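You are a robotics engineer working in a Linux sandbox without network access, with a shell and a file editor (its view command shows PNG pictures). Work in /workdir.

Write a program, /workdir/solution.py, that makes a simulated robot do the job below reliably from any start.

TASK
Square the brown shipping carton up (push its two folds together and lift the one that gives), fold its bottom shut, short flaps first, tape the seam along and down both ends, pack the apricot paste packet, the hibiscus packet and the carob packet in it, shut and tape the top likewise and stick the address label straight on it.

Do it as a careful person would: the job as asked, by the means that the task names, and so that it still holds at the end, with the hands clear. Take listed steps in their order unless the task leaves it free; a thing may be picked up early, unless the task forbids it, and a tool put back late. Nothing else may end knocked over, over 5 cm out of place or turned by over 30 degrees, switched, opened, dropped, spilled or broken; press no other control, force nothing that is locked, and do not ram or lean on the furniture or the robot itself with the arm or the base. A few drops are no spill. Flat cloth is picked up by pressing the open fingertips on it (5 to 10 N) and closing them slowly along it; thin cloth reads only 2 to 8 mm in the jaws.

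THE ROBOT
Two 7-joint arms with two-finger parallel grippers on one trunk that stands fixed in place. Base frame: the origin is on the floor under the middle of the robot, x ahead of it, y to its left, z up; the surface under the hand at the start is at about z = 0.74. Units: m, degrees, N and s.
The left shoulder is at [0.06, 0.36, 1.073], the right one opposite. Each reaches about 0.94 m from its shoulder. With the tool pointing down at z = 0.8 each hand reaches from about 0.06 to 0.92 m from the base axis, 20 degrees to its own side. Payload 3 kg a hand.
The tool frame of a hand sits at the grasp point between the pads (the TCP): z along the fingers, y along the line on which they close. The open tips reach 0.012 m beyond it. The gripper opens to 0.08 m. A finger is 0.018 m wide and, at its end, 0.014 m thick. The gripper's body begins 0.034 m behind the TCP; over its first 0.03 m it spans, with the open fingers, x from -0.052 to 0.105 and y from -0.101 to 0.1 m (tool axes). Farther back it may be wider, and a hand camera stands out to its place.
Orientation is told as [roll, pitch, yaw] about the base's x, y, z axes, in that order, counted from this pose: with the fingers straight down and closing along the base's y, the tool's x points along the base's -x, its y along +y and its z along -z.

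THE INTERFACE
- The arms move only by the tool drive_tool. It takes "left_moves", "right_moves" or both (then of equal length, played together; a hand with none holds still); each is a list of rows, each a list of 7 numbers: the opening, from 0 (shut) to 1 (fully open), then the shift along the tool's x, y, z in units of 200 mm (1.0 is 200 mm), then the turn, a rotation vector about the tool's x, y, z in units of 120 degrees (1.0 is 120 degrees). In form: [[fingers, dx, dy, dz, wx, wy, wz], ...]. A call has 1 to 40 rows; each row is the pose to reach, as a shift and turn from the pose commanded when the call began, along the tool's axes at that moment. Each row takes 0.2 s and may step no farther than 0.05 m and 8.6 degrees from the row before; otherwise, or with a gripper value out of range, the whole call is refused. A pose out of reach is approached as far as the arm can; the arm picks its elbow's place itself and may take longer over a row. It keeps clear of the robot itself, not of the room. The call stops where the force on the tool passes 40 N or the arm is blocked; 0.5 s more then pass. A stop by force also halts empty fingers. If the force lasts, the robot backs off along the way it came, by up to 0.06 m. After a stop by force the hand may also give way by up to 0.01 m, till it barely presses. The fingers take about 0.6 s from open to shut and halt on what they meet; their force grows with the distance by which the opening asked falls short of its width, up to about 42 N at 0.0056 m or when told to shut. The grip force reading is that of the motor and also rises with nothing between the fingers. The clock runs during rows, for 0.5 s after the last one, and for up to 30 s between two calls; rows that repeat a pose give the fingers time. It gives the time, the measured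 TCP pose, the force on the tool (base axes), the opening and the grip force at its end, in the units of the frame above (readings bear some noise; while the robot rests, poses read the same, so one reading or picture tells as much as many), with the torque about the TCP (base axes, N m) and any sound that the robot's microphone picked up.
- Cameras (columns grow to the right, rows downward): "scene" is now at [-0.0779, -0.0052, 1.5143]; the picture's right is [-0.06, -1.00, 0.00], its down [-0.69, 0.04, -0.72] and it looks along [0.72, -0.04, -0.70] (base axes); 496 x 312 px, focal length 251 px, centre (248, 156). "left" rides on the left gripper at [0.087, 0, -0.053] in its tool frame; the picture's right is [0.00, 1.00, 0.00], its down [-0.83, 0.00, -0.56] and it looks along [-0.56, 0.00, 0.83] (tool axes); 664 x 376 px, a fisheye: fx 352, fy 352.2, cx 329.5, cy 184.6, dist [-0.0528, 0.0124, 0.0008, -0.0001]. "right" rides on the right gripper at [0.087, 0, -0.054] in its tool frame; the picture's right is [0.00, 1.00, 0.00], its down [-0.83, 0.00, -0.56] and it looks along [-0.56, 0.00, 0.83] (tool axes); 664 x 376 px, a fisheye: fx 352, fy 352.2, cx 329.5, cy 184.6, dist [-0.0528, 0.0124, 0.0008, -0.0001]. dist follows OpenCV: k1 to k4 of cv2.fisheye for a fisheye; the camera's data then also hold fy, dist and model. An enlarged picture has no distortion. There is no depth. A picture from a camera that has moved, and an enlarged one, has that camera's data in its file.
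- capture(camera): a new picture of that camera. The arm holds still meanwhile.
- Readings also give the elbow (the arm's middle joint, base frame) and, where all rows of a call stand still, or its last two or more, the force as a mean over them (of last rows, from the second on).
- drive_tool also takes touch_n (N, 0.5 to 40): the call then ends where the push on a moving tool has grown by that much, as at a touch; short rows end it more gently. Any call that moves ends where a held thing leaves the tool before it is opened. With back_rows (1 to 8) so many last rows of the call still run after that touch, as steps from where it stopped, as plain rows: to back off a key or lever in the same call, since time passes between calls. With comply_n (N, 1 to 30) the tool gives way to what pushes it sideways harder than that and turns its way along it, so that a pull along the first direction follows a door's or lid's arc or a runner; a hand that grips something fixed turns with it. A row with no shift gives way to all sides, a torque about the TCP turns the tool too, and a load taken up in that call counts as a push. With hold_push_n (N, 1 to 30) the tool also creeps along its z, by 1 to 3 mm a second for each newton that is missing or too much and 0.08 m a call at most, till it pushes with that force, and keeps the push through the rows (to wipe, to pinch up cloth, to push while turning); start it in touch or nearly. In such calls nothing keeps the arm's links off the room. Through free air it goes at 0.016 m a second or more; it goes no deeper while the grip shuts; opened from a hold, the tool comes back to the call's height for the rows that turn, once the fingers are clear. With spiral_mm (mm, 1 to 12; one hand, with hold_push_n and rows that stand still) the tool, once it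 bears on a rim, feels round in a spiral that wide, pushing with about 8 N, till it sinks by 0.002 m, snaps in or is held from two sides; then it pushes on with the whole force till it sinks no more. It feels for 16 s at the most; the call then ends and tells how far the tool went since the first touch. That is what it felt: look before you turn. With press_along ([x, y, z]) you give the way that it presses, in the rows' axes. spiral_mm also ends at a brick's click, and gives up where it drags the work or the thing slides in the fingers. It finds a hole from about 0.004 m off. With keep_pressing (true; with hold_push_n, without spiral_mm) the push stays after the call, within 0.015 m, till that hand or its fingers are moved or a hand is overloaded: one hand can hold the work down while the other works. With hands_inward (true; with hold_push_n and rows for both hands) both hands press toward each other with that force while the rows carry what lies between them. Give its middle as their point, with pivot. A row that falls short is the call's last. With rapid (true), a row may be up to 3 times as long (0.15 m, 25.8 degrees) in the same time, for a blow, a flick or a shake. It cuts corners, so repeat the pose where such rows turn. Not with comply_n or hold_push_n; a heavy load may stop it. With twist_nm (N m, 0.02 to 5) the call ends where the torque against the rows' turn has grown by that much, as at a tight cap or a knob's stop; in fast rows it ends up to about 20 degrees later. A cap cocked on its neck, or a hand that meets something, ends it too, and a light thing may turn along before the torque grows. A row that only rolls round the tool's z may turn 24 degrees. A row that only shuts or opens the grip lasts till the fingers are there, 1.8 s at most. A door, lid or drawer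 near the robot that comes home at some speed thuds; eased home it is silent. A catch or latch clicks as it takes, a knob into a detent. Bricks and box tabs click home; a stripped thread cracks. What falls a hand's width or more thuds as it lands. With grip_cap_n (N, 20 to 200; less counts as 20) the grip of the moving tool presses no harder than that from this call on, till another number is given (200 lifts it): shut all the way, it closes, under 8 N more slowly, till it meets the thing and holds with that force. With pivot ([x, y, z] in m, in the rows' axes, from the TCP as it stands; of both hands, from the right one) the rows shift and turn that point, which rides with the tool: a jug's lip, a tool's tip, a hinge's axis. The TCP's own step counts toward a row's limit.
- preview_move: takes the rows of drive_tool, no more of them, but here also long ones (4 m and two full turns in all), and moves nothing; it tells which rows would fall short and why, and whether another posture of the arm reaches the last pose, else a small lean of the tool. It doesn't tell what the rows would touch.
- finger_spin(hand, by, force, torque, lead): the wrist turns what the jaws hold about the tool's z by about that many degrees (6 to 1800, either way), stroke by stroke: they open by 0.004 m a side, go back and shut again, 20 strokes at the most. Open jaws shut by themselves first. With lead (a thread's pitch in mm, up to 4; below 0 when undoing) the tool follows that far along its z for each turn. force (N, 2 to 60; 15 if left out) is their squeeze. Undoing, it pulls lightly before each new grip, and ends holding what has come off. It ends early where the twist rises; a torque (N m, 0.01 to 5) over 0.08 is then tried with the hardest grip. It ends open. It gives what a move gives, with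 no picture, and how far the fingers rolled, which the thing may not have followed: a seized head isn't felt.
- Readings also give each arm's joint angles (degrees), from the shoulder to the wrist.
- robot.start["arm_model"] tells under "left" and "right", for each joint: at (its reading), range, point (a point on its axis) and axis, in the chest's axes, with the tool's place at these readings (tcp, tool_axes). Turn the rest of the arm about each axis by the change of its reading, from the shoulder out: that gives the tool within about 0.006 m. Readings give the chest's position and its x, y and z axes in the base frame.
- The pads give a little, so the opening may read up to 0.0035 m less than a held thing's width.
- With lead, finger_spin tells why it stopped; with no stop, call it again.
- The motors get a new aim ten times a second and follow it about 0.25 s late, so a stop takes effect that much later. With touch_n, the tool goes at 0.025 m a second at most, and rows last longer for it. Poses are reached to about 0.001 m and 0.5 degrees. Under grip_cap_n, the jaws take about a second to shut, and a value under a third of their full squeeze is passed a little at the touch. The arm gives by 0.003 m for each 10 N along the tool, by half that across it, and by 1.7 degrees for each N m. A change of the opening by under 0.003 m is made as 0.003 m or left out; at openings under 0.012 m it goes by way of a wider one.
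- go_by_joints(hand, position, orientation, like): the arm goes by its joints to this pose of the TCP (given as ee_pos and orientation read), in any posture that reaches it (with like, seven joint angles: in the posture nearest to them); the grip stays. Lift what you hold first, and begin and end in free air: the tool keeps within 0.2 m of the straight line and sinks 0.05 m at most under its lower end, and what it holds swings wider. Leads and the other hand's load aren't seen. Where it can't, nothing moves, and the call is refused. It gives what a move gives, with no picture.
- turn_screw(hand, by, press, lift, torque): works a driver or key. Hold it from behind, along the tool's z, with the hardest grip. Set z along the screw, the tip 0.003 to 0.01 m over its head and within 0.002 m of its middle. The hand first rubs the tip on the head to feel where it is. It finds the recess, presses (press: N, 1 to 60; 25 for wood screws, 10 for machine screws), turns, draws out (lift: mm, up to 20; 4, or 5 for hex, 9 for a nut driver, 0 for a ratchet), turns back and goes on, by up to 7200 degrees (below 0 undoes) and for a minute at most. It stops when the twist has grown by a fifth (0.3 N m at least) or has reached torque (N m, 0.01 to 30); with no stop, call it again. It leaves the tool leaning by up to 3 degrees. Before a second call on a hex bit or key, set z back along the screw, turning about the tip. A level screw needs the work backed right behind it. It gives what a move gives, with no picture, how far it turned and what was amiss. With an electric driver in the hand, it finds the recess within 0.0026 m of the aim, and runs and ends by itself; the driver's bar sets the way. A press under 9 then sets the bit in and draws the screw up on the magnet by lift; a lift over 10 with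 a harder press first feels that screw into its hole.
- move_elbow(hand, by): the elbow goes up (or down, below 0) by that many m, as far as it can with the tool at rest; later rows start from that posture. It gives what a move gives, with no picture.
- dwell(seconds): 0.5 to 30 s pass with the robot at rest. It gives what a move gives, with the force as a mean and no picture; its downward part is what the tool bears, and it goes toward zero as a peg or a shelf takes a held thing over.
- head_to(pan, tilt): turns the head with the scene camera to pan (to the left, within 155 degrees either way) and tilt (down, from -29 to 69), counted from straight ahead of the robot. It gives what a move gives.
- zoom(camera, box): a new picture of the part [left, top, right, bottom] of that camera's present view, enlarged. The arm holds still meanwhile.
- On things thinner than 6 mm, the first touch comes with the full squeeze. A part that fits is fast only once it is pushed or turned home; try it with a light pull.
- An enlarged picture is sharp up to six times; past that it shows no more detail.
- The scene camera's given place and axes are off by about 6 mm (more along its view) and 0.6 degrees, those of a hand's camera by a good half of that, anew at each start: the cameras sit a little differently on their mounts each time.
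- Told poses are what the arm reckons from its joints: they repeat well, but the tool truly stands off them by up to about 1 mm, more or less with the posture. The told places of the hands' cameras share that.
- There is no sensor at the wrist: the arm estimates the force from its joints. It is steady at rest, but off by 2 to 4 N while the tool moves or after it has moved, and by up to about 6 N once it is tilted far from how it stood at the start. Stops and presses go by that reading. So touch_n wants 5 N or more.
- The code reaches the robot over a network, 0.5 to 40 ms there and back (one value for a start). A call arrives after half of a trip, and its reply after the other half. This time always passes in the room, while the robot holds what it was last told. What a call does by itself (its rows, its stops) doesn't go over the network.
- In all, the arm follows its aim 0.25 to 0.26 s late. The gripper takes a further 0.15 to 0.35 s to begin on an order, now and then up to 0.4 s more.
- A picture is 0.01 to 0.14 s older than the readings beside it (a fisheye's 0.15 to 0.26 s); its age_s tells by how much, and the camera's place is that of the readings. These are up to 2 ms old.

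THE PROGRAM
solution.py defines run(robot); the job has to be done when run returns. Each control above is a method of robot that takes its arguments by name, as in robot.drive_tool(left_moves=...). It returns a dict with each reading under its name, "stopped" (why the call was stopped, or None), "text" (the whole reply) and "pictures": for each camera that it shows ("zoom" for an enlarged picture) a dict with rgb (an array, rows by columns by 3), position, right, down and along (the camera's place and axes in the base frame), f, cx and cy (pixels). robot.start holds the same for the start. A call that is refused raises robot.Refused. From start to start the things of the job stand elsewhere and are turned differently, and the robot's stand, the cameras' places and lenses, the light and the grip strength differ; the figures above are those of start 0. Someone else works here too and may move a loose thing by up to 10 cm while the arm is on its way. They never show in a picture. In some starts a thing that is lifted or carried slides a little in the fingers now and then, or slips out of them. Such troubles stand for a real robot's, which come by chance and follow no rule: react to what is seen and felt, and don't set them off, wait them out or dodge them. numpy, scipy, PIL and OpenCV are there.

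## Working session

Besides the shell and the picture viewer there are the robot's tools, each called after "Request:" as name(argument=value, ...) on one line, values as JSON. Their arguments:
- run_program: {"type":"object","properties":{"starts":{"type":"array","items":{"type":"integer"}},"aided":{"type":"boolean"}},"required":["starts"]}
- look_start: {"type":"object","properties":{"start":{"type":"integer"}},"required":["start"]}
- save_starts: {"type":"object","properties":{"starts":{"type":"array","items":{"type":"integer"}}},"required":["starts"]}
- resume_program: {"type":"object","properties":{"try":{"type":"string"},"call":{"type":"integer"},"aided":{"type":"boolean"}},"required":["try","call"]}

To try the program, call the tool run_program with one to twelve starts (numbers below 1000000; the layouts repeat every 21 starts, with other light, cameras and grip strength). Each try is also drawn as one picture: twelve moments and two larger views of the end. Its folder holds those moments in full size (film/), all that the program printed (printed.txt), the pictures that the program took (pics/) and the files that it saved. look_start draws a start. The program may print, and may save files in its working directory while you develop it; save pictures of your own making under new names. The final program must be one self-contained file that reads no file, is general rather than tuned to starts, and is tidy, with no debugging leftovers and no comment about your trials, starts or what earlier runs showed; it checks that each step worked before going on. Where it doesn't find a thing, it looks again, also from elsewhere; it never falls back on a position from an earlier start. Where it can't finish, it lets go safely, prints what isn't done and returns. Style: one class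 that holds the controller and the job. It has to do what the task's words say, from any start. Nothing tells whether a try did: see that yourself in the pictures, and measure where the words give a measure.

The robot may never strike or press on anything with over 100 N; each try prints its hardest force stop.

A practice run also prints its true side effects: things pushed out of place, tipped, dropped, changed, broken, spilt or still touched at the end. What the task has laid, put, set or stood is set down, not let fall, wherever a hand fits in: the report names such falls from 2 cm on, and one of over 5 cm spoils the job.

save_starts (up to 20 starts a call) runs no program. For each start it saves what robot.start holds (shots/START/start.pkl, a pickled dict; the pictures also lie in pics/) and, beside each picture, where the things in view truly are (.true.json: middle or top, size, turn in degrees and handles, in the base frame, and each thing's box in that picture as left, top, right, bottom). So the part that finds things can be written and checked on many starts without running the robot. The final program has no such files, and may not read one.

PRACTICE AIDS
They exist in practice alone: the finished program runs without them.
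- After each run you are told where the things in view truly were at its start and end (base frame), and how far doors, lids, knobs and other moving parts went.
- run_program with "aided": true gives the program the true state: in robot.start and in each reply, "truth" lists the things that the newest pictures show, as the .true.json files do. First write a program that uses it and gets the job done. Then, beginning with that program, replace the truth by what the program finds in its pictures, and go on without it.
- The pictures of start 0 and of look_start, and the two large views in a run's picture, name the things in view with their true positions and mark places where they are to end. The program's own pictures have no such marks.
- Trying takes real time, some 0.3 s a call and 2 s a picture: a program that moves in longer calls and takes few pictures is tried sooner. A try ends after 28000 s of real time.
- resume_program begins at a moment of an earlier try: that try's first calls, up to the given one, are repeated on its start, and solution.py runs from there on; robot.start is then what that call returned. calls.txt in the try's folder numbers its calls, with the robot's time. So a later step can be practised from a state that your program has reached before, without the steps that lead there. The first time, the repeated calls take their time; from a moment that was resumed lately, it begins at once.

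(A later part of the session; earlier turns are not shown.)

```bash
cd /workdir; cat src/a_geo.py src/a_see.py
```

```text
import functools
import itertools
import math

import cv2
import numpy as np
from scipy.optimize import minimize
from scipy.spatial.transform import Rotation

X, Y, Z = np.eye(3)
TOOL_DOWN = np.diag([-1.0, 1.0, -1.0])
HANDS = ("left", "right")
SHOULDER = {"left": np.array([0.06, 0.36, 1.073]), "right": np.array([0.06, -0.36, 1.073])}
MIRROR = {"left": np.array([1.0, 1, 1]), "right": np.array([1.0, -1, 1])}
JOINT_LOW = np.array([-164.0, -99, -164, 30, -164, -33, -209])
JOINT_HIGH = np.array([164.0, 99, 164, 174, 164, 179, 119])


def vec(*values):
    return np.array(values, float)


def sin(deg):
    return math.sin(math.radians(deg))


def cos(deg):
    return math.cos(math.radians(deg))


def unit(v):
    return v / math.hypot(*v)


def heading(deg):
    return vec(cos(deg), sin(deg), 0)


def yaw_of(v):
    return math.degrees(math.atan2(v[1], v[0]))


def wrap(deg, period=360):
    return (deg + period / 2) % period - period / 2


def left_of(v):
    return vec(-v[1], v[0], 0)


def flat(v):
    return vec(v[0], v[1], 0)


def turn(axis, deg):
    return cv2.Rodrigues(axis * (math.radians(deg) / math.hypot(*axis)))[0]


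def axes(z, x):
    """Tool axes with the fingers along z and the camera towards x."""
    z = unit(z)
    x = unit(x - z * (x @ z))
    return np.column_stack([x, np.cross(z, x), z])


def leaning(d, deg, camera=1):
    """Fingers down and leaning towards d, side by side across d; camera on the side of d or opposite."""
    return axes(d * sin(deg) - Z * cos(deg), camera * (d * cos(deg) + Z * sin(deg)))


def placing(point, R, tool_point):
    """The pose with axes R that brings a point of the tool to a point of the room."""
    return np.asarray(point, float) - R @ np.asarray(tool_point, float), R


def beads(a, b, count, radius):
    """Spheres on a line, as rows of x, y, z, radius."""
    return vec(*a, radius) + np.arange(count)[:, None] / (count - 1) * vec(*np.subtract(b, a), 0)


PALM = np.vstack([beads((0, -0.077, -0.06), (0, 0.077, -0.06), 5, 0.03), beads((0, 0, -0.11), (0, 0, -0.25), 4, 0.05),
                  beads((0.04, 0, -0.07), (0.087, 0, -0.055), 2, 0.022), (-0.04, 0, -0.057, 0.02)])


def fingers(jaws):
    return np.array([(0, side * (0.04 * jaws + y), z, radius) for side in (-1, 1)
                     for y, z, radius in ((0.007, 0.002, 0.011), (0.013, -0.014, 0.013), (0.019, -0.03, 0.016))])


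def links(q):
    """Axes of the left arm's upper arm, forearm and its bowed end, and the places of its elbow and wrist."""
    upper = turn(Z, -q[0]) @ turn(Y, q[1]) @ turn(Z, -q[2])
    lower = upper @ turn(Y, q[3])
    elbow = SHOULDER["left"] + upper @ vec(0.0825, 0, 0.316)
    return upper, lower, lower @ turn(Z, -q[4]), elbow, elbow + lower @ vec(-0.0825, 0, 0.384)


def forward(hand, q):
    """The tool pose at the given joint angles."""
    bow, wrist = links(q)[2::2]
    flange, mirror = bow @ turn(Y, q[5]), MIRROR[hand]
    return (wrist + flange @ vec(-0.088, 0, 0.207)) * mirror, mirror[:, None] * (flange @ turn(Z, -q[6])) * mirror


def postures(hand, p, R):
    """All joint solutions of a tool pose, sampled along the last joint: angles, elbow tilts, elbows, wrists."""
    mirror = MIRROR[hand]
    p, R, shoulder = p * mirror, mirror[:, None] * R * mirror, SHOULDER["left"]
    q7 = np.radians(np.tile(np.arange(JOINT_LOW[6] + 2, JOINT_HIGH[6], 3.0), 2))
    branch = np.repeat([1.0, -1.0], len(q7) // 2)
    x6, z6 = np.outer(np.cos(q7), R[:, 0]) + np.outer(np.sin(q7), R[:, 1]), R[:, 2]
    d = p - 0.207 * z6 + 0.088 * x6 - shoulder
    upper, lower = math.hypot(0.316, 0.0825), math.hypot(0.384, 0.0825)
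    crank = math.atan2(0.0825, 0.316)
    with np.errstate(invalid="ignore", divide="ignore"):
        q4 = np.arccos(((d * d).sum(1) - upper ** 2 - lower ** 2) / (2 * upper * lower))
        q4 += crank + math.atan2(0.0825, 0.384)
        dx, dz = upper * np.sin(crank - q4) - 0.0825, upper * np.cos(crank - q4) + 0.384
        along, side = d @ z6, (d * x6).sum(1)
        q6 = branch * np.arccos(dz / np.hypot(along, side)) - np.arctan2(side, along)
        c6, s6, c4, s4 = (f(a)[:, None] for a in (q6, q4) for f in (np.cos, np.sin))
        z4, x5 = c6 * z6 - s6 * x6, c6 * x6 + s6 * z6
        x4 = (d - dz[:, None] * z4) / dx[:, None]
        y4 = np.cross(z4, x4)
        q5 = np.arctan2(-(x5 * y4).sum(1), (x5 * x4).sum(1))
        z3, x3 = c4 * z4 - s4 * x4, c4 * x4 + s4 * z4
        sign = np.where(y4[:, 1] * z3[:, 0] - y4[:, 0] * z3[:, 1] < 0, -1.0, 1.0)
        q2, q1 = sign * np.arccos(z3[:, 2]), np.arctan2(-sign * z3[:, 1], sign * z3[:, 0])
        y2 = np.column_stack([np.sin(q1), np.cos(q1), 0 * q1])
        q3 = np.arctan2(-(x3 * y2).sum(1), (x3 * np.cross(y2, z3)).sum(1))
        q = np.degrees(np.column_stack([q1, q2, q3, q4, q5, q6, q7]))
        q[:, 5] = wrap(q[:, 5] - 73) + 73
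        ok = ((q > JOINT_LOW) & (q < JOINT_HIGH)).all(1)
        elbow = shoulder + 0.316 * z3 + 0.0825 * x3
        level = np.cross(Z, d)
        tilt = np.degrees(np.arccos(np.clip((y4 * level).sum(1) / np.linalg.norm(level, axis=1), -1, 1)))
    return q[ok], tilt[ok], elbow[ok] * mirror, (d + shoulder)[ok] * mirror


def strains(q, tilt):
    """How awkward postures are: elbow swung out, joints near their ends, arm stretched, wrist straight."""
    room = np.minimum(q - JOINT_LOW, JOINT_HIGH - q)
    return ((tilt / 45) ** 2 + (np.clip(1 - room / vec(20, 20, 20, 25, 20, 20, 25), 0, 1) ** 2).sum(1) * 2
            + np.clip(1 - q[:, 5] / 25, 0, 2) ** 2 + (q[:, 0] / 150) ** 2 + (q[:, 2] / 90) ** 2)


def spheres(hand, q, jaws):
    """The arm and its hand at the given joint angles, as rows of x, y, z, radius."""
    upper, lower, bow, elbow, wrist = links(q)
    inner = -bow[:, 1]
    arm = np.vstack([beads(SHOULDER["left"], elbow, 4, 0.07), beads(elbow - 0.06 * upper[:, 1], elbow + 0.06 * upper[:, 1], 2, 0.057),
                     beads(elbow, wrist - 0.24 * lower[:, 2], 3, 0.06), beads(wrist, wrist + 0.08 * inner, 2, 0.052),
                     beads(wrist - 0.18 * lower[:, 2] + 0.05 * inner, wrist - 0.05 * lower[:, 2] + 0.09 * inner, 3, 0.037)])
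    return np.vstack([arm * (*MIRROR[hand], 1), carried(np.vstack([PALM, fingers(jaws)]), *forward(hand, q))])


def carried(balls, p, R):
    return np.column_stack([p + balls[:, :3] @ R.T, balls[:, 3]])


def gap(a, b):
    return (np.linalg.norm(a[:, None, :3] - b[:, :3], axis=2) - a[:, 3:] - b[:, 3]).min()


def clearances(balls, blocks):
    """The least distance of spheres from each block: rows of x, y, yaw, middle and half sizes, as for block()."""
    dx, dy, up = balls[:, :1] - blocks[:, 0], balls[:, 1:2] - blocks[:, 1], balls[:, 2:3] - TABLE + 0 * blocks[:, 0]
    c, s = np.cos(np.radians(blocks[:, 2])), np.sin(np.radians(blocks[:, 2]))
    outside = abs(np.dstack([c * dx + s * dy, c * dy - s * dx, up]) - blocks[:, 3:6]) - blocks[:, 6:]
    return (np.linalg.norm(np.maximum(outside, 0), axis=2) + np.minimum(outside.max(2), 0) - balls[:, 3:]).min(0)


TABLE, TABLE_WIDTH, TABLE_DEPTH, WORK_DEPTH = 0.74, 1.25, 0.85, 0.46
HALF_LONG, HALF_WIDE, WALL, FLAP, BOARD = 0.105, 0.07, 0.101, 0.07, 0.0035
HALF_FLAT, HALF_TUBE = HALF_LONG + HALF_WIDE, WALL / 2 + FLAP
LABEL_LONG, LABEL_WIDE, FEEDER, TRAY = 0.114, 0.076, 0.075, 0.004
CUBE = np.array([(x, y, z) for x in (-1, 1) for y in (-1, 1) for z in (-1, 1)], float)

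# Colours as log(red / green), log(blue / green) and log(brightness), each counted from the table's own.
PALETTE = {"table": [(0, 0, 0), (0, -0.02, -0.6)],
           "grey": [(0.15, 0.08, -0.15), (0.15, 0.07, 0.5)],
           "dark": [(0.09, 0.15, -0.75), (0.12, 0.05, -1.4)],
           "brown": [(0.36, -0.26, -0.1), (0.5, -0.5, -0.2), (0.48, -0.3, -0.8)],
           "orange": [(0.64, -1.1, -0.4), (0.62, -0.85, -0.45)],
           "red": [(1.35, -0.1, -0.6), (1.0, 0.12, -0.5)]}


def project(picture, points):
    d = points - picture["position"]
    x, y, z = d @ picture["right"], d @ picture["down"], d @ picture["along"]
    scale = 1 / np.maximum(z, 1e-3)
    if picture.get("model") == "fisheye":
        r = np.hypot(x, y) + 1e-9
        angle = np.arctan2(r, z)
        scale = angle * np.polyval([*picture["dist"][::-1], 1], angle ** 2) / r
    return np.stack([picture["cx"] + picture["f"] * x * scale, picture["cy"] + picture.get("fy", picture["f"]) * y * scale], -1)


def tints(rgb):
    logs = np.log(cv2.GaussianBlur(rgb.astype(np.float32), (0, 0), 0.9) + 5)
    return np.dstack([logs[..., 0] - logs[..., 1], logs[..., 2] - logs[..., 1], logs.mean(2)])


def table_tint(picture):
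    """The table is the largest greenish surface in view."""
    pixels = tints(picture["rgb"]).reshape(-1, 3)
    pixels = pixels[(pixels[:, 2] > 3.6) & (pixels[:, 1] < 0.15)]
    tint = np.median(pixels[pixels[:, 0] < np.percentile(pixels[:, 0], 4)], 0)
    for _ in range(4):
        tint = np.median(pixels[np.hypot(*(pixels - tint)[:, :2].T) < 0.07], 0)
    return tint


def chart(picture, tint, blind, table, centre, span, pitch, blur=0.1):
    """A picture redrawn on the level plane through centre: for each colour +1 where it shows, -1 where another does,
    and 0 where nothing is seen, the spheres in blind are in the way or the view passes in front of the table."""
    steps, eye = np.arange(-span, span, pitch), np.asarray(picture["position"])
    points = centre + steps[None, :, None] * X + steps[:, None, None] * Y
    pixels = project(picture, points).astype(np.float32)
    seen = cv2.remap(np.ones(picture["rgb"].shape[:2], np.float32), pixels, None, cv2.INTER_NEAREST)
    rays = (points - eye) / np.linalg.norm(points - eye, axis=2, keepdims=True)
    for *ball, radius in blind:
        seen[rays @ (ball - eye) > math.sqrt(max(1e-6, (ball - eye) @ (ball - eye) - radius ** 2))] = 0
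    if table is not None:
        seen[(eye + rays * (TABLE - eye[2]) / rays[..., 2:] - table) @ heading(table[2]) < -0.01] = 0
    shades = cv2.remap(tints(picture["rgb"]), pixels, None, cv2.INTER_LINEAR) - np.float32(tint)
    apart = {colour: np.min([np.linalg.norm((shades - np.float32(sample)) * np.float32((1, 1, 0.3)), axis=2)
                             for sample in samples], 0) for colour, samples in PALETTE.items()}
    best, second = np.sort(list(apart.values()), 0)[:2]
    view = {colour: seen * cv2.GaussianBlur(np.tanh((np.where(d > best, best, second) - d) / 0.06), (0, 0), blur) for colour, d in apart.items()}
    view["pale"] = -np.maximum(view["dark"], view["table"])
    view["table"] = np.maximum(view["table"], -0.1)
    view["crack"] = seen * np.maximum(0, cv2.GaussianBlur(shades[..., 2], (0, 0), 0.006 / pitch) - shades[..., 2])
    return {"eye": eye, "corner": centre - (span, span, 0), "pitch": pitch, "seen": seen, **view}


def stencils(view, parts):
    """For each colour the pixels of a chart that convex parts (colour, corners) cover; later parts hide earlier ones."""
    canvas, colours = np.zeros(view["seen"].shape, np.uint8), list(dict(parts))
    for colour, corners in parts:
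        rays = corners - view["eye"]
        cast = view["eye"] - view["corner"] + rays * ((view["corner"][2] - view["eye"][2]) / rays[:, 2:])
        outline = cv2.convexHull(np.round(cast[:, :2] * 16 / view["pitch"]).astype(np.int32))
        cv2.fillConvexPoly(canvas, outline, 1 + colours.index(colour), shift=4)
    return {colour: (canvas == 1 + k).view(np.uint8) for k, colour in enumerate(colours)}


def agreement(views, parts):
    """The area over which the charts show the parts' colours, less that over which they show others."""
    return sum(cv2.mean(view[colour], mask)[0] * cv2.countNonZero(mask) * view["pitch"] ** 2
               for view in views for colour, mask in stencils(view, parts).items())


def likeness(views, parts):
    """1 where the parts show in their colours and those end at their edges, 0 or less where they don't show."""
    score = seen = whole = 0
    for view in views:
        rim = np.ones((1 + 2 * round(0.01 / view["pitch"]),) * 2, np.uint8)
        for colour, mask in stencils(view, parts).items():
            inside, around = mask > 0, cv2.dilate(mask, rim) > mask
            score += view[colour][inside].sum() - (view[colour] + view["seen"])[around].sum() * inside.sum() / max(1, around.sum())
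            seen += view["seen"][inside].sum()
            whole += inside.sum() / len(views)
    return score / max(seen, 0.6 * whole, 1)


def descend(cost, guess, steps, tries=400):
    """The values near a guess at which a cost is least."""
    steps = np.asarray(steps, float)
    for scale in (1, 0.4):
        simplex = np.vstack([guess, guess + scale * np.diag(steps)]) / steps
        guess = steps * minimize(lambda values: cost(*values * steps), simplex[0], method="Nelder-Mead",
                                 options={"initial_simplex": simplex, "xatol": 0.02, "fatol": 1e9, "maxfev": tries}).x
    return guess


def fit(views, model, guess, steps=(0.01, 0.01, 5, 12, 12)):
    return descend(lambda *values: -agreement(views, model(*values)), vec(*guess), steps[:len(guess)])


def search(views, model, colour, size, allowed, yaws=range(0, 360, 20), extra=()):
    """The best fit of a model among the patches of a colour that are about size across; allowed(x, y) tells where."""
    pitch, corner = views[0]["pitch"], views[0]["corner"]
    patches = np.maximum(sum(view[colour] for view in views) / np.maximum(1, sum(view["seen"] for view in views)), 0)
    patches = cv2.GaussianBlur(patches, (0, 0), size / pitch / 3) - cv2.GaussianBlur(patches, (0, 0), size / pitch)
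    rows, columns = np.nonzero((patches == cv2.dilate(patches, np.ones((9, 9)))) & (patches > 0.03))
    peaks = [corner[:2] + pitch * vec(columns[k], rows[k]) for k in np.argsort(-patches[rows, columns])]
    seeds = [max(((*peak, yaw, *extra) for yaw in yaws), key=lambda seed: agreement(views, model(*seed)))
             for peak in [peak for peak in peaks if allowed(*peak)][:8]]
    seeds.sort(key=lambda seed: -likeness(views, model(*seed)))
    return max((fit(views, model, seed) for seed in seeds[:3]), key=lambda values: likeness(views, model(*values)), default=None)


def block(x, y, yaw, middle, half):
    """Corners of a block whose middle is given in the frame that stands on the table at x, y, turned by yaw."""
    return vec(x, y, TABLE) + (CUBE * half + middle) @ turn(Z, yaw).T


def outline(place, half):
    """Points round a rectangle just over the table, as spheres of no size."""
    corners = block(*place, (0, 0, 0.01), (*half, 0))[[0, 2, 6, 4]]
    return np.vstack([beads(a, b, 9, 0) for a, b in zip(corners, np.roll(corners, 1, 0))])


def disc(x, y, radius, low, high):
    return np.array([(x + radius * cos(a), y + radius * sin(a), TABLE + z) for a in range(0, 360, 20) for z in (low, high)])


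def table_model(x, y, yaw):
    """x, y: the middle of the front edge; yaw: from there to the back."""
    return [("table", block(x, y, yaw, (TABLE_DEPTH / 2, 0, -0.01), (TABLE_DEPTH / 2, TABLE_WIDTH / 2, 0.01)))]


def flat_model(x, y, yaw, raised_mm=0.0):
    return [("brown", block(x, y, yaw, (0, 0, 0.006 + raised_mm / 1000), (*half, 0.006)))
            for half in ((HALF_FLAT, WALL / 2), (HALF_FLAT - 0.005, HALF_TUBE - 0.001))]


def slots_model(x, y, yaw):
    """The slots between the upper layer's flaps: they lie nearer to the fold that stays on the table."""
    return [("crack", block(x, y, yaw, (HALF_WIDE - HALF_LONG, side * 0.085, 0.011), (0.007, 0.03, 0))) for side in (-1, 1)]


def run_in(angle):
    """How far the fold that stays down is pushed along the table while the short walls rise by angle."""
    return min(0.08, 2 * HALF_WIDE * (1 - cos(angle)))


def tube_model(x, y, yaw, angle):
    """x, y, yaw: the place of the flat carton from which the tube would have been raised."""
    bottom = block(x, y, yaw, (run_in(angle) - HALF_WIDE, 0, 0), (HALF_LONG + 0.002, HALF_TUBE - 0.001, 0))
    return [("brown", np.vstack([bottom, bottom + 2 * HALF_WIDE * (heading(yaw) * cos(angle) + Z * sin(angle)) + 2 * BOARD * Z]))]


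def box_model(rim):
    """The carton standing up to rim, its short and long flaps bent inwards from upright by so many degrees."""
    def model(x, y, yaw, short, long):
        half_height = (rim - TABLE) / 2
        parts = [block(x, y, yaw, (0, 0, half_height), (HALF_LONG + BOARD, HALF_WIDE + BOARD, half_height))]
        for side in range(4):
            half, width, bend = (HALF_WIDE, HALF_LONG, long) if side % 2 else (HALF_LONG, HALF_WIDE, short)
            out = heading(yaw + 90 * side)
            up = Z * cos(bend) - out * sin(bend)
            parts.append(vec(x, y, rim) + out * (half + BOARD / 2) + up * FLAP / 2
                         + CUBE @ [up * FLAP / 2, left_of(out) * width, np.cross(up, left_of(out)) * BOARD / 2])
        return [("brown", part) for part in parts]
    return model


def gun_model(x, y, yaw):
    """x, y: the middle of the roll; yaw: from the handle to the head."""
    return [("red", block(x, y, yaw, (-0.126, -0.022, 0.029), (0.064, 0.011, 0.015))),
            ("orange", disc(x, y, 0.053, 0.005, 0.053)), ("red", disc(x, y, 0.036, 0.056, 0.058))]


def label_model(x, y, yaw):
    """x, y: the middle of the label; yaw: from its free end to the feeder's back."""
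    return [("dark", block(x, y, yaw, (0.028, 0, FEEDER / 2), (0.052, 0.056, FEEDER / 2))),
            ("pale", block(x, y, yaw, (0.003, 0, FEEDER), (LABEL_LONG / 2 + 0.003, LABEL_WIDE / 2 + 0.002, 0)))]


def packet_model(colour, length, width, height):
    return lambda x, y, yaw: [(colour, block(x, y, yaw, (0, 0, TRAY + height / 2), (length / 2, width / 2, height / 2)))]


LIKE = 0.25

PACKETS = {"apricot paste packet": ("orange", 0.112, 0.052, 0.03), "hibiscus packet": ("red", 0.1, 0.052, 0.04),
           "carob packet": ("brown", 0.09, 0.05, 0.036)}

# For each thing its model and the colour, size and height of the patch that gives it away.
THINGS = {"carton": (flat_model, "brown", 0.25, 0.01), "label": (label_model, "grey", 0.08, FEEDER), "tape gun": (gun_model, "red", 0.07, 0.058),
          **{name: (packet_model(colour, *size), colour, 0.06, size[2]) for name, (colour, *size) in PACKETS.items()}}

# The blocks that things take up.
BULK = {"label": [(0.028, 0, 0, 0.057, 0.06, FEEDER), (0, 0, FEEDER, 0.057, 0.042, 0)], "tray": [(0, 0, 0, 0.135, 0.075, 0.012)],
        "tape gun": [(0.03, -0.008, 0, 0.087, 0.062, 0.058), (-0.12, -0.022, 0, 0.07, 0.011, 0.044)],
        **{name: [(0, 0, 0, length / 2, width / 2, TRAY + height)] for name, (_, length, width, height) in PACKETS.items()}}
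```

```bash
cd /workdir; cat src/b_poses.py src/c_arms.py
```

```text
# Goals of the hands: dicts from a hand to (position, axes, opening).

LOW_RIM, HIGH_RIM = TABLE + WALL + BOARD, TABLE + WALL + FLAP
TIP, HEEL, TOE = vec(0, 0, 0.012), vec(-0.009, 0, 0.012), vec(0.009, 0, 0.012)

# The gun's frame: from the roll's middle along the handle to the head, to the left of that and up, as it lies.
ROLLER, GRIP, GUN_TILT = vec(0.104, -0.056, 0), vec(-0.095, -0.022, 0.007), 10
GUN = np.vstack([beads((-0.177, -0.022, 0), (-0.067, -0.022, 0), 4, 0.017), beads(ROLLER - 0.015 * Z, ROLLER + 0.015 * Z, 2, 0.015),
                 [(0.028 * cos(a), 0.028 * sin(a), 0, 0.033) for a in range(0, 360, 60)], (0.063, -0.041, 0, 0.028)])
GUN_AXES = axes(-Z * cos(GUN_TILT) - X * sin(GUN_TILT), -X)
GUN_IN_HAND = carried(GUN, -GRIP @ GUN_AXES, GUN_AXES.T)


def frame(x, y, yaw):
    return vec(x, y, 0), heading(yaw)


def pressing(hand, place, spin, lean):
    """Fingertips on the middle of the flat carton."""
    centre, u = frame(*place)
    return {hand: (*placing(centre + (TABLE + 0.004) * Z, leaning(turn(Z, spin) @ u, lean, -1), TOE if lean else TIP), 1.0)}


def folding(place, camera, angle, push, press=0.0):
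    """The left hand behind the fold that stays down and the right hand on the other, the short walls raised by angle."""
    middle, u = frame(*place)
    foot = middle + u * (run_in(angle) - HALF_FLAT) + TABLE * Z
    lean = np.interp(angle, (40, 68), (0, 23))
    p, R = placing(foot + push * u + (0.001 + 0.018 * sin(lean)) * Z, leaning(u, lean, -1), HEEL)
    body = p + R @ vec(-0.052, 0, -0.04) - foot
    p -= u * max(0, body @ u - body[2] * cos(angle) / max(sin(angle), 0.01) + BOARD - push)
    fold = foot + 2 * HALF_LONG * u + 2 * HALF_WIDE * (cos(angle) * u + sin(angle) * Z)
    fold += (0.0015 + 0.004 * max(0, cos(angle)) - press) * Z + (np.interp(angle, (60, 88), (0.018, -0.003)) - push) * u
    slanted = leaning(-u, np.interp(angle, (60, 90, 135), (8, 20, 35)), camera)
    return {"left": (p, R, 0.7), "right": (*placing(fold, slanted, HEEL if camera > 0 else TOE), 0.7)}


def between(start, end, f):
    return start + f * vec(*(end - start)[:2], wrap(end[2] - start[2]))


def tumbling(start, end, shape, tilt, f, gap, lift=0.0):
    """Both hands on the carton's sides, the part f through a quarter turn that brings its near side up.

    The yaws of start and end point to the left hand. The shape gives half the width between the hands, how far the
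    carton reaches behind and below the fingertips, how far above its middle these are and the hands' lean.
    The hands point ahead by tilt at first."""
    half, back, below, above, lean = shape
    centre, k = frame(*between(start, end, f))
    centre -= left_of(k) * above * f
    d = -Z * cos(tilt - 90 * f) - left_of(k) * sin(tilt - 90 * f)
    centre[2] = TABLE + back * sin(90 * f) + below * cos(90 * f) + lift
    return {hand: (*placing(centre - n * (half + gap), axes(n * sin(lean) + d * cos(lean), d * sin(lean) - n * cos(lean)), HEEL), 0.6)
            for hand, n in (("left", -k), ("right", k))}


TUBE_UP = (HALF_LONG + BOARD, HALF_TUBE, 0.09, 0.0165, 50)
BOX_OVER = (HALF_WIDE + BOARD, HALF_LONG + BOARD, 0.1, 0, 55)
BOX_UP = (HALF_WIDE + BOARD, 0.075, HALF_LONG + BOARD, 0, 50)


def tucking(place, rim, along, up, jaws=1.0):
    """The inner finger of each hand at a short flap, so far inside and above its hinge."""
    centre, k = frame(*place)
    goals = {}
    for hand, n in (("left", -k), ("right", k)):
        R = axes(n * sin(20) - Z * cos(20), left_of(k))
        finger = TIP + Y * (0.007 + 0.04 * jaws) * np.sign(R[:, 1] @ n)
        goals[hand] = (*placing(centre + n * (along - HALF_LONG) + Z * (rim - BOARD + up), R, finger), jaws)
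    return goals


def closing(place, rim, bend, radius=0.048):
    """The hands on the outsides of the long flaps, which are bent inwards by bend."""
    centre, t = frame(*place)
    return {hand: (*placing(centre + n * (radius * sin(bend) - BOARD * cos(bend) - HALF_WIDE)
                            + Z * (rim + radius * cos(bend) + BOARD * sin(bend)), leaning(n, 38, -1), TOE if bend > 52 else HEEL), 0.7)
            for hand, n in (("left", -left_of(t)), ("right", left_of(t)))}


def spreading(place, half, bend):
    """The hands on the insides of the flaps that stand half from the centre, which are bent outwards by bend."""
    centre, k = frame(*place)
    hinge = LOW_RIM - BOARD * (half > HALF_WIDE)
    return {hand: (*placing(centre + n * (half + 0.052 * sin(bend)) + Z * (hinge + 0.052 * cos(bend)), leaning(-n, 22, -1), TOE), 0.6)
            for hand, n in (("left", k), ("right", -k))}


def pinching(hand, place, rim, side, bend, camera):
    """The jaws round the flap on the side so many degrees from the seam's direction."""
    centre, out = frame(*place[:2], place[2] + side)
    half, hinge = (HALF_WIDE, rim) if side % 180 else (HALF_LONG, rim - BOARD)
    up = Z * cos(bend) - out * sin(bend)
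    return {hand: (centre + out * (half + BOARD / 2) + Z * hinge + up * (FLAP - 0.014), axes(-up, camera * left_of(out)), 0.0)}


def gun_grasp(place):
    centre, a = frame(*place)
    R = turn(Z, place[2])
    return {"left": (centre + (TABLE + 0.029) * Z + R @ GRIP, turn(a, 10) @ R @ GUN_AXES, 0.0)}


def taping(place, top, s, h, lean):
    """The gun with its roller s along the seam and h above the top, its handle leaning forwards."""
    centre, t = frame(*place)
    a, b = -Z * cos(lean) - t * sin(lean), -t * cos(lean) + Z * sin(lean)
    R = np.column_stack([a, b, np.cross(a, b)])
    return {"left": (centre + s * t + (top + h) * Z + R @ (GRIP - ROLLER), R @ GUN_AXES, 0.0)}


def steadying(place, top, s, spin, lean, camera, jaws=1.0):
    """The right hand's fingertips on the top, on both sides of the seam."""
    centre, t = frame(*place)
    R = leaning(turn(Z, spin) @ t, lean, camera)
    return {"right": (*placing(centre + s * t + top * Z, R, TIP - camera * 0.009 * sin(min(90, 4 * lean)) * X), jaws)}


GUN_STARTS, GUN_ENDS = [(-0.145, -0.01, -25), (-0.075, 0.0125, -25)], [(0.1, 0.0125, 50), (0.15, -0.044, 45)]
AHEAD_OF_GUN = [(0.052, spin, lean, 1) for spin in (55, 35, 70) for lean in (45, 55)]
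BEHIND_GUN = [(-0.055, spin, lean, -1) for spin in (0, 30) for lean in (0, 20, 40)]


def packet_grasp(place, height):
    centre, along = frame(*place)
    along *= math.copysign(1, along @ (centre - SHOULDER["left"]))
    return {"left": (centre + (TABLE + TRAY + height - 0.006) * Z, leaning(along, 20), 0.0)}


def packing(place, along, roll, height):
    centre, k = frame(*place)
    across = -left_of(k)
    return {"left": (centre + along * k + 0.008 * across + (TABLE + height) * Z, turn(across, roll) @ leaning(across, 20), 0.0)}


SLOTS = {"apricot paste packet": (-0.056, -25, 0.06), "hibiscus packet": (-0.006, 0, 0.074), "carob packet": (0.058, 25, 0.068)}


def label_grasp(bend, d, lean):
    """The jaws round the label's free third, which begins at bend."""
    return {"right": (*placing(bend, axes(d * sin(lean) - Z * cos(lean), left_of(d)), (0, 0, 0.033)), 0.0)}


def labelling(place, slope):
    """The label with its far edge on the top and the rest sloping up to the jaws."""
    centre, t = frame(*place)
    edge = centre + t * LABEL_LONG / 2 + (LOW_RIM + 0.0005) * Z
    return label_grasp(edge + (LABEL_LONG * 2 / 3 + 0.001 * (1 - slope / 45)) * (Z * sin(slope) - t * cos(slope)), t, 45 + slope / 3)


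def moved(goals, by=0.0, back=0.0, jaws=None):
    """The same goals shifted, drawn back along the fingers or with another opening."""
    return {hand: (p + by - back * R[:, 2], R, opening if jaws is None else jaws) for hand, (p, R, opening) in goals.items()}


class Job:
    """Makes up, packs, tapes and labels the carton. A step that did not work raises RuntimeError."""

    def __init__(self, robot):
        self.robot = robot
        self.state = robot.start
        self.aim = {hand: (*self.pose(hand), min(1.0, self.state[hand + "_opening"] / 0.08)) for hand in HANDS}
        self.tint = {camera: table_tint(picture) for camera, picture in robot.start.get("pictures", {}).items()}
        self.sounds, self.places, self.parks, self.loads = "", {}, {}, {}
        self.table = self.head = self.bench = self.dock = self.box = self.bends = None
        self.skew, self.rim = (np.eye(3), np.zeros(3)), HIGH_RIM

    # ---------------------------------------------------------------- moving the arms

    def pose(self, hand):
        R = Rotation.from_euler("xyz", self.state[hand + "_orientation"], degrees=True).as_matrix()
        return vec(*self.state[hand + "_ee_pos"]), R @ TOOL_DOWN

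    def reading(self, hand, name):
        return np.array(self.state[f"{hand}_{name}"])

    def wait(self, seconds):
        self.state = self.robot.dwell(seconds=seconds)

    def rows(self, hand, path):
        p0, R0, _ = self.aim[hand]
        return [[float(jaws), *(R0.T @ (p - p0) / 0.2).tolist(),
                 *(Rotation.from_matrix(R0.T @ R).as_rotvec() / math.radians(120)).tolist()] for p, R, jaws in path]

    def move(self, *goals, step=0.04, swing=7.5, rest=0, **options):
        """Drives the hands through the goals in straight lines, by so many m and degrees a row."""
        path = [{hand: self.aim[hand] for hand in goals[0]}]
        for goal in goals:
            legs = {hand: (p, R, goal[hand][0] - p, Rotation.from_matrix(R.T @ goal[hand][1]).as_rotvec())
                    for hand, (p, R, _) in path[-1].items()}
            count = max(math.ceil(max(1, np.linalg.norm(shift) / step, math.degrees(np.linalg.norm(w)) / swing))
                        for _, _, shift, w in legs.values())
            path += [{hand: (p + shift * f, R @ Rotation.from_rotvec(w * f).as_matrix(), goal[hand][2])
                      for hand, (p, R, shift, w) in legs.items()} for f in np.arange(1, count + 1) / count]
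        path += path[-1:] * rest
        for first in range(1, len(path), 40):
            part = path[first:first + 40]
            self.state = self.robot.drive_tool(
                **{hand + "_moves": self.rows(hand, [row[hand] for row in part]) for hand in part[0]}, **options)
            self.sounds += " ".join(line for line in self.state["text"].splitlines() if "heard" in line)
            self.aim.update(part[-1])
            if self.state["stopped"] or any(math.dist(self.pose(hand)[0], p) > 0.012 + 0.0008 * math.hypot(*self.reading(hand, "wrist_force"))
                                            for hand, (p, _, _) in part[-1].items()):
                self.aim.update({hand: (*self.pose(hand), jaws) for hand, (_, _, jaws) in part[-1].items()})
                raise RuntimeError(self.state["stopped"] or "a hand fell short of its goal")

    def lower(self, goal):
        """Goes the last bit to a goal slowly, and back if a hand comes down on something."""
        before, free = self.here(*goal), {hand: self.reading(hand, "wrist_force") for hand in goal}
        self.move(goal, step=0.008)
        if max((self.reading(hand, "wrist_force") - free[hand])[2] for hand in goal) > 10:
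            self.move(before, step=0.01)
            raise RuntimeError("a hand came down on something")

    def here(self, *hands, **change):
        return moved({hand: self.aim[hand] for hand in hands}, **change)

    def posture(self, hand, p, R, near=None):
        """The easiest posture for a pose, clear of the walls and close to the given one, if any: strain and angles."""
        q, tilt, elbow, wrist = postures(hand, p, R)
        if not len(q):
            return 30 + 100 * abs(np.linalg.norm(p - 0.207 * R[:, 2] - SHOULDER[hand]) - 0.5), None
        middle, ahead = frame(*self.table)
        cost = strains(q, tilt)
        for joint, room in ((elbow, 0.15), (wrist, 0.09)):
            cost += (np.clip(abs((joint - middle) @ left_of(ahead)) + room - TABLE_WIDTH / 2, 0, None) / 0.015) ** 2
        if near is not None:
            cost += (np.clip(abs(q - near)[:, 4:].max(1) - 40, 0, None) / 20) ** 2
        return min(cost.min(), 30), q[cost.argmin()]

    def hover(self, hand, p, R, height):
        """The place at travelling height over p, drawn in towards the shoulder as far as the reach demands."""
        inward = unit(flat(SHOULDER[hand] - p))
        places = [flat(p) + Z * max(height, p[2]) + inward * back for back in np.arange(0, 0.3, 0.02)]
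        return places[np.argmin([self.posture(hand, place, R)[0] + 0.25 * k for k, place in enumerate(places)])]

    def rise(self, *hands, height=1.07):
        if min(self.aim[hand][0][2] for hand in hands) < height - 0.01:
            self.move({hand: (self.hover(hand, p, R, height), R, jaws) for hand, (p, R, jaws) in self.here(*hands).items()})

    def swing_to(self, hand, p, R, near=None):
        """Takes a hand through free air to a pose, in the easiest posture for it."""
        start, goal = self.reading(hand, "joint angles"), self.posture(hand, p, R, near)[1]
        if goal is None:
            raise RuntimeError(f"the {hand} hand cannot reach {np.round(p, 2)}")
        parts, low = 1 + int(abs(goal - start)[:6].max() / 50), min(p[2], self.aim[hand][0][2])
        for k in range(1, parts + 1):
            like = start + (goal - start) * k / parts
            via, turned = (p, R) if k == parts else forward(hand, like)
            angles = Rotation.from_matrix(turned @ TOOL_DOWN).as_euler("xyz", degrees=True)
            try:
                self.state = self.robot.go_by_joints(hand=hand, position=[via[0], via[1], max(via[2], low)],
                                                     orientation=angles.tolist(), like=like.tolist())
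            except self.robot.Refused as refusal:
                if k == parts:
                    raise RuntimeError(f"the {hand} arm found no way: {refusal}") from refusal
            self.aim[hand] = (*self.pose(hand), self.aim[hand][2])
            if self.state["stopped"]:
                raise RuntimeError(self.state["stopped"])

    def course(self, hand, way):
        """Strains and postures in which a hand goes through the goals of a way without a jump."""
        course = [(0, None)]
        for goal in way[::-1]:
            course.insert(0, self.posture(hand, *goal[hand][:2], course[0][1]))
        return course[:-1]

    def approach(self, *way, height=1.07):
        """Brings the hands over the first goal of a way, in postures that suit all of it, and down to that goal."""
        self.rise(*way[0], height=height)
        for hand, (p, R, _) in way[0].items():
            self.swing_to(hand, self.hover(hand, p, R, height), R, self.course(hand, way)[0][1])
        self.move(way[0])

    def park(self, *hands):
        """Lifts the hands and takes them out of the head camera's view of the carton."""
        hands = [hand for hand in hands or HANDS if np.linalg.norm(self.aim[hand][0] - self.parks[hand][0]) > 0.01]
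        if hands:
            self.rise(*hands)
        for hand in hands:
            self.swing_to(hand, *self.parks[hand][:2])

    # ---------------------------------------------------------------- planning

    def crowding(self, balls, margin, without=""):
        """How far spheres come inside a margin round the walls, the table, its back part and the things on it."""
        blocks = [(*self.table, 0, side * (TABLE_WIDTH / 2 + 0.5), 0, 2, 0.5, 2) for side in (-1, 1)]
        blocks += [(*self.table, WORK_DEPTH + 0.3, 0, 0, 0.3, 1, 0.3), (*self.table, 0.5, 0, -0.1 - margin, 0.5, 1, 0.1)]
        blocks += [(*place, *part) for name, place in self.places.items() if name != without for part in BULK.get(name, ())]
        return ((np.maximum(0, margin - clearances(balls, np.array(blocks))) / 0.01) ** 2).sum()

    def sweep(self, hand, way, without="", gun=False):
        """How awkward and how tight a way is for an arm, and the spheres that the arm takes up on it."""
        course = self.course(hand, way)
        balls = [carried(PALM, *goal[hand][:2]) if q is None else spheres(hand, q, goal[hand][2]) for goal, (_, q) in zip(way, course)]
        balls = np.vstack(balls + [carried(GUN_IN_HAND, *goal[hand][:2]) for goal in way if gun])
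        return max(strain for strain, _ in course) + self.crowding(balls, 0.015, without), balls

    def trouble(self, *way, without=""):
        return sum(self.sweep(hand, [goal for goal in way if hand in goal], without)[0] for hand in way[0])

    def folder(self, place):
        """The better side for the right hand's camera in squaring: the cost and the side."""
        return min((self.trouble(folding(place, camera, 0, -0.01), folding(place, camera, 60, 0),
                                 {"right": folding(place, camera, 135, 0)["right"]}), camera) for camera in (1, -1))

    def tumbler(self, start, end, shape, tilts=(35, 50)):
        """The best tilt of the hands for a quarter turn: the cost and the tilt."""
        return min((self.trouble(*(tumbling(start, end, shape, tilt, f, 0.015) for f in (0, 0.25, 0.5, 0.75, 1))), tilt) for tilt in tilts)

    def steadier(self, place, top, options, guns):
        """The easiest way of holding the carton down that leaves room for the gun: the cost for both arms and the way."""
        cost, left = self.sweep("left", [taping(place, top, *gun) for gun in guns], gun=True)
        arms = [self.sweep("right", [steadying(place, top, *option)]) for option in options]
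        return min((cost + strain + (max(0, 0.005 - gap(left, right)) / 0.01) ** 2, option) for (strain, right), option in zip(arms, options))

    def footing(self, place, half, margin=0.02):
        """How badly a carton of these half sizes fits on the table at a place; a corner may stand out a little."""
        edge, (front, ahead) = outline(place, half), frame(*self.table)
        return self.crowding(edge, margin) + (max(0, 0.02 - ((edge[:, :3] - front) @ ahead).min()) / 0.035) ** 4

    def squaring_cost(self, place):
        middle, u = frame(*place)
        way = place - self.places["carton"]
        yield math.hypot(*way[:2]) / 0.1 + abs(wrap(way[2])) / 90
        yield self.footing(place, (HALF_FLAT, HALF_TUBE - 0.03), 0.012) + self.footing(place, (HALF_FLAT - 0.06, HALF_TUBE), 0.012)
        yield self.folder(place)[0]
        yield self.tumbler(vec(*(middle + 0.01 * u)[:2], place[2] + 180), self.bench, TUBE_UP)[0] / 2

    def bench_cost(self, place):
        """The carton's place for the work in which the hands face each other; its yaw points to the left hand."""
        yield max(self.footing(place + side * Z, (HALF_LONG + BOARD, HALF_WIDE + BOARD)) for side in (0, 90))
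        yield self.trouble(tucking(place, LOW_RIM, -0.075, 0.022, 0.2), tucking(place, HIGH_RIM, 0.038, 0.02)) / 2
        yield self.trouble(spreading(place, HALF_LONG, 90), spreading(place, HALF_WIDE, -16)) / 2
        yield self.tumbler(place, place, BOX_UP)[0] / 2

    def dock_cost(self, place):
        """The carton's place for taping and labelling; its yaw is the way of the gun."""
        yield self.footing(place, (HALF_LONG + BOARD, HALF_WIDE + BOARD))
        yield self.steadier(place, LOW_RIM, BEHIND_GUN[:3], GUN_ENDS)[0]
        yield self.steadier(place, HIGH_RIM, AHEAD_OF_GUN[:4], GUN_STARTS)[0]
        yield self.steadier(place, LOW_RIM, AHEAD_OF_GUN[:4], GUN_STARTS)[0]
        yield self.trouble(closing(place, LOW_RIM, -70, 0.08), closing(place, HIGH_RIM, 90)) / 2 + self.trouble(labelling(place, 0)) / 2
        yield self.tumbler(place + 90 * Z, self.bench, BOX_OVER)[0] / 2

    def best_place(self, costs, yaws):
        """The place round the carton with the least sum of costs; hopeless ones are dropped early."""
        def total(*place):
            for cost in itertools.accumulate(costs(vec(*place))):
                if cost > best[0] + 5:
                    return cost + 10
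            best[:] = min(best, [cost, place])
            return cost

        front, ahead = frame(*self.table)
        middle = front + left_of(ahead) * ((frame(*self.places["carton"])[0] - front) @ left_of(ahead))
        best = [math.inf, None]
        for depth, side, yaw in itertools.product((0.15, 0.12, 0.19, 0.23, 0.28), (0, 0.04, -0.04, 0.08, -0.08, 0.12), yaws):
            total(*(middle + depth * ahead + side * left_of(ahead))[:2], yaw)
        descend(total, vec(*best[1]), (0.02, 0.02, 7), 40)
        return vec(*best[1])
```

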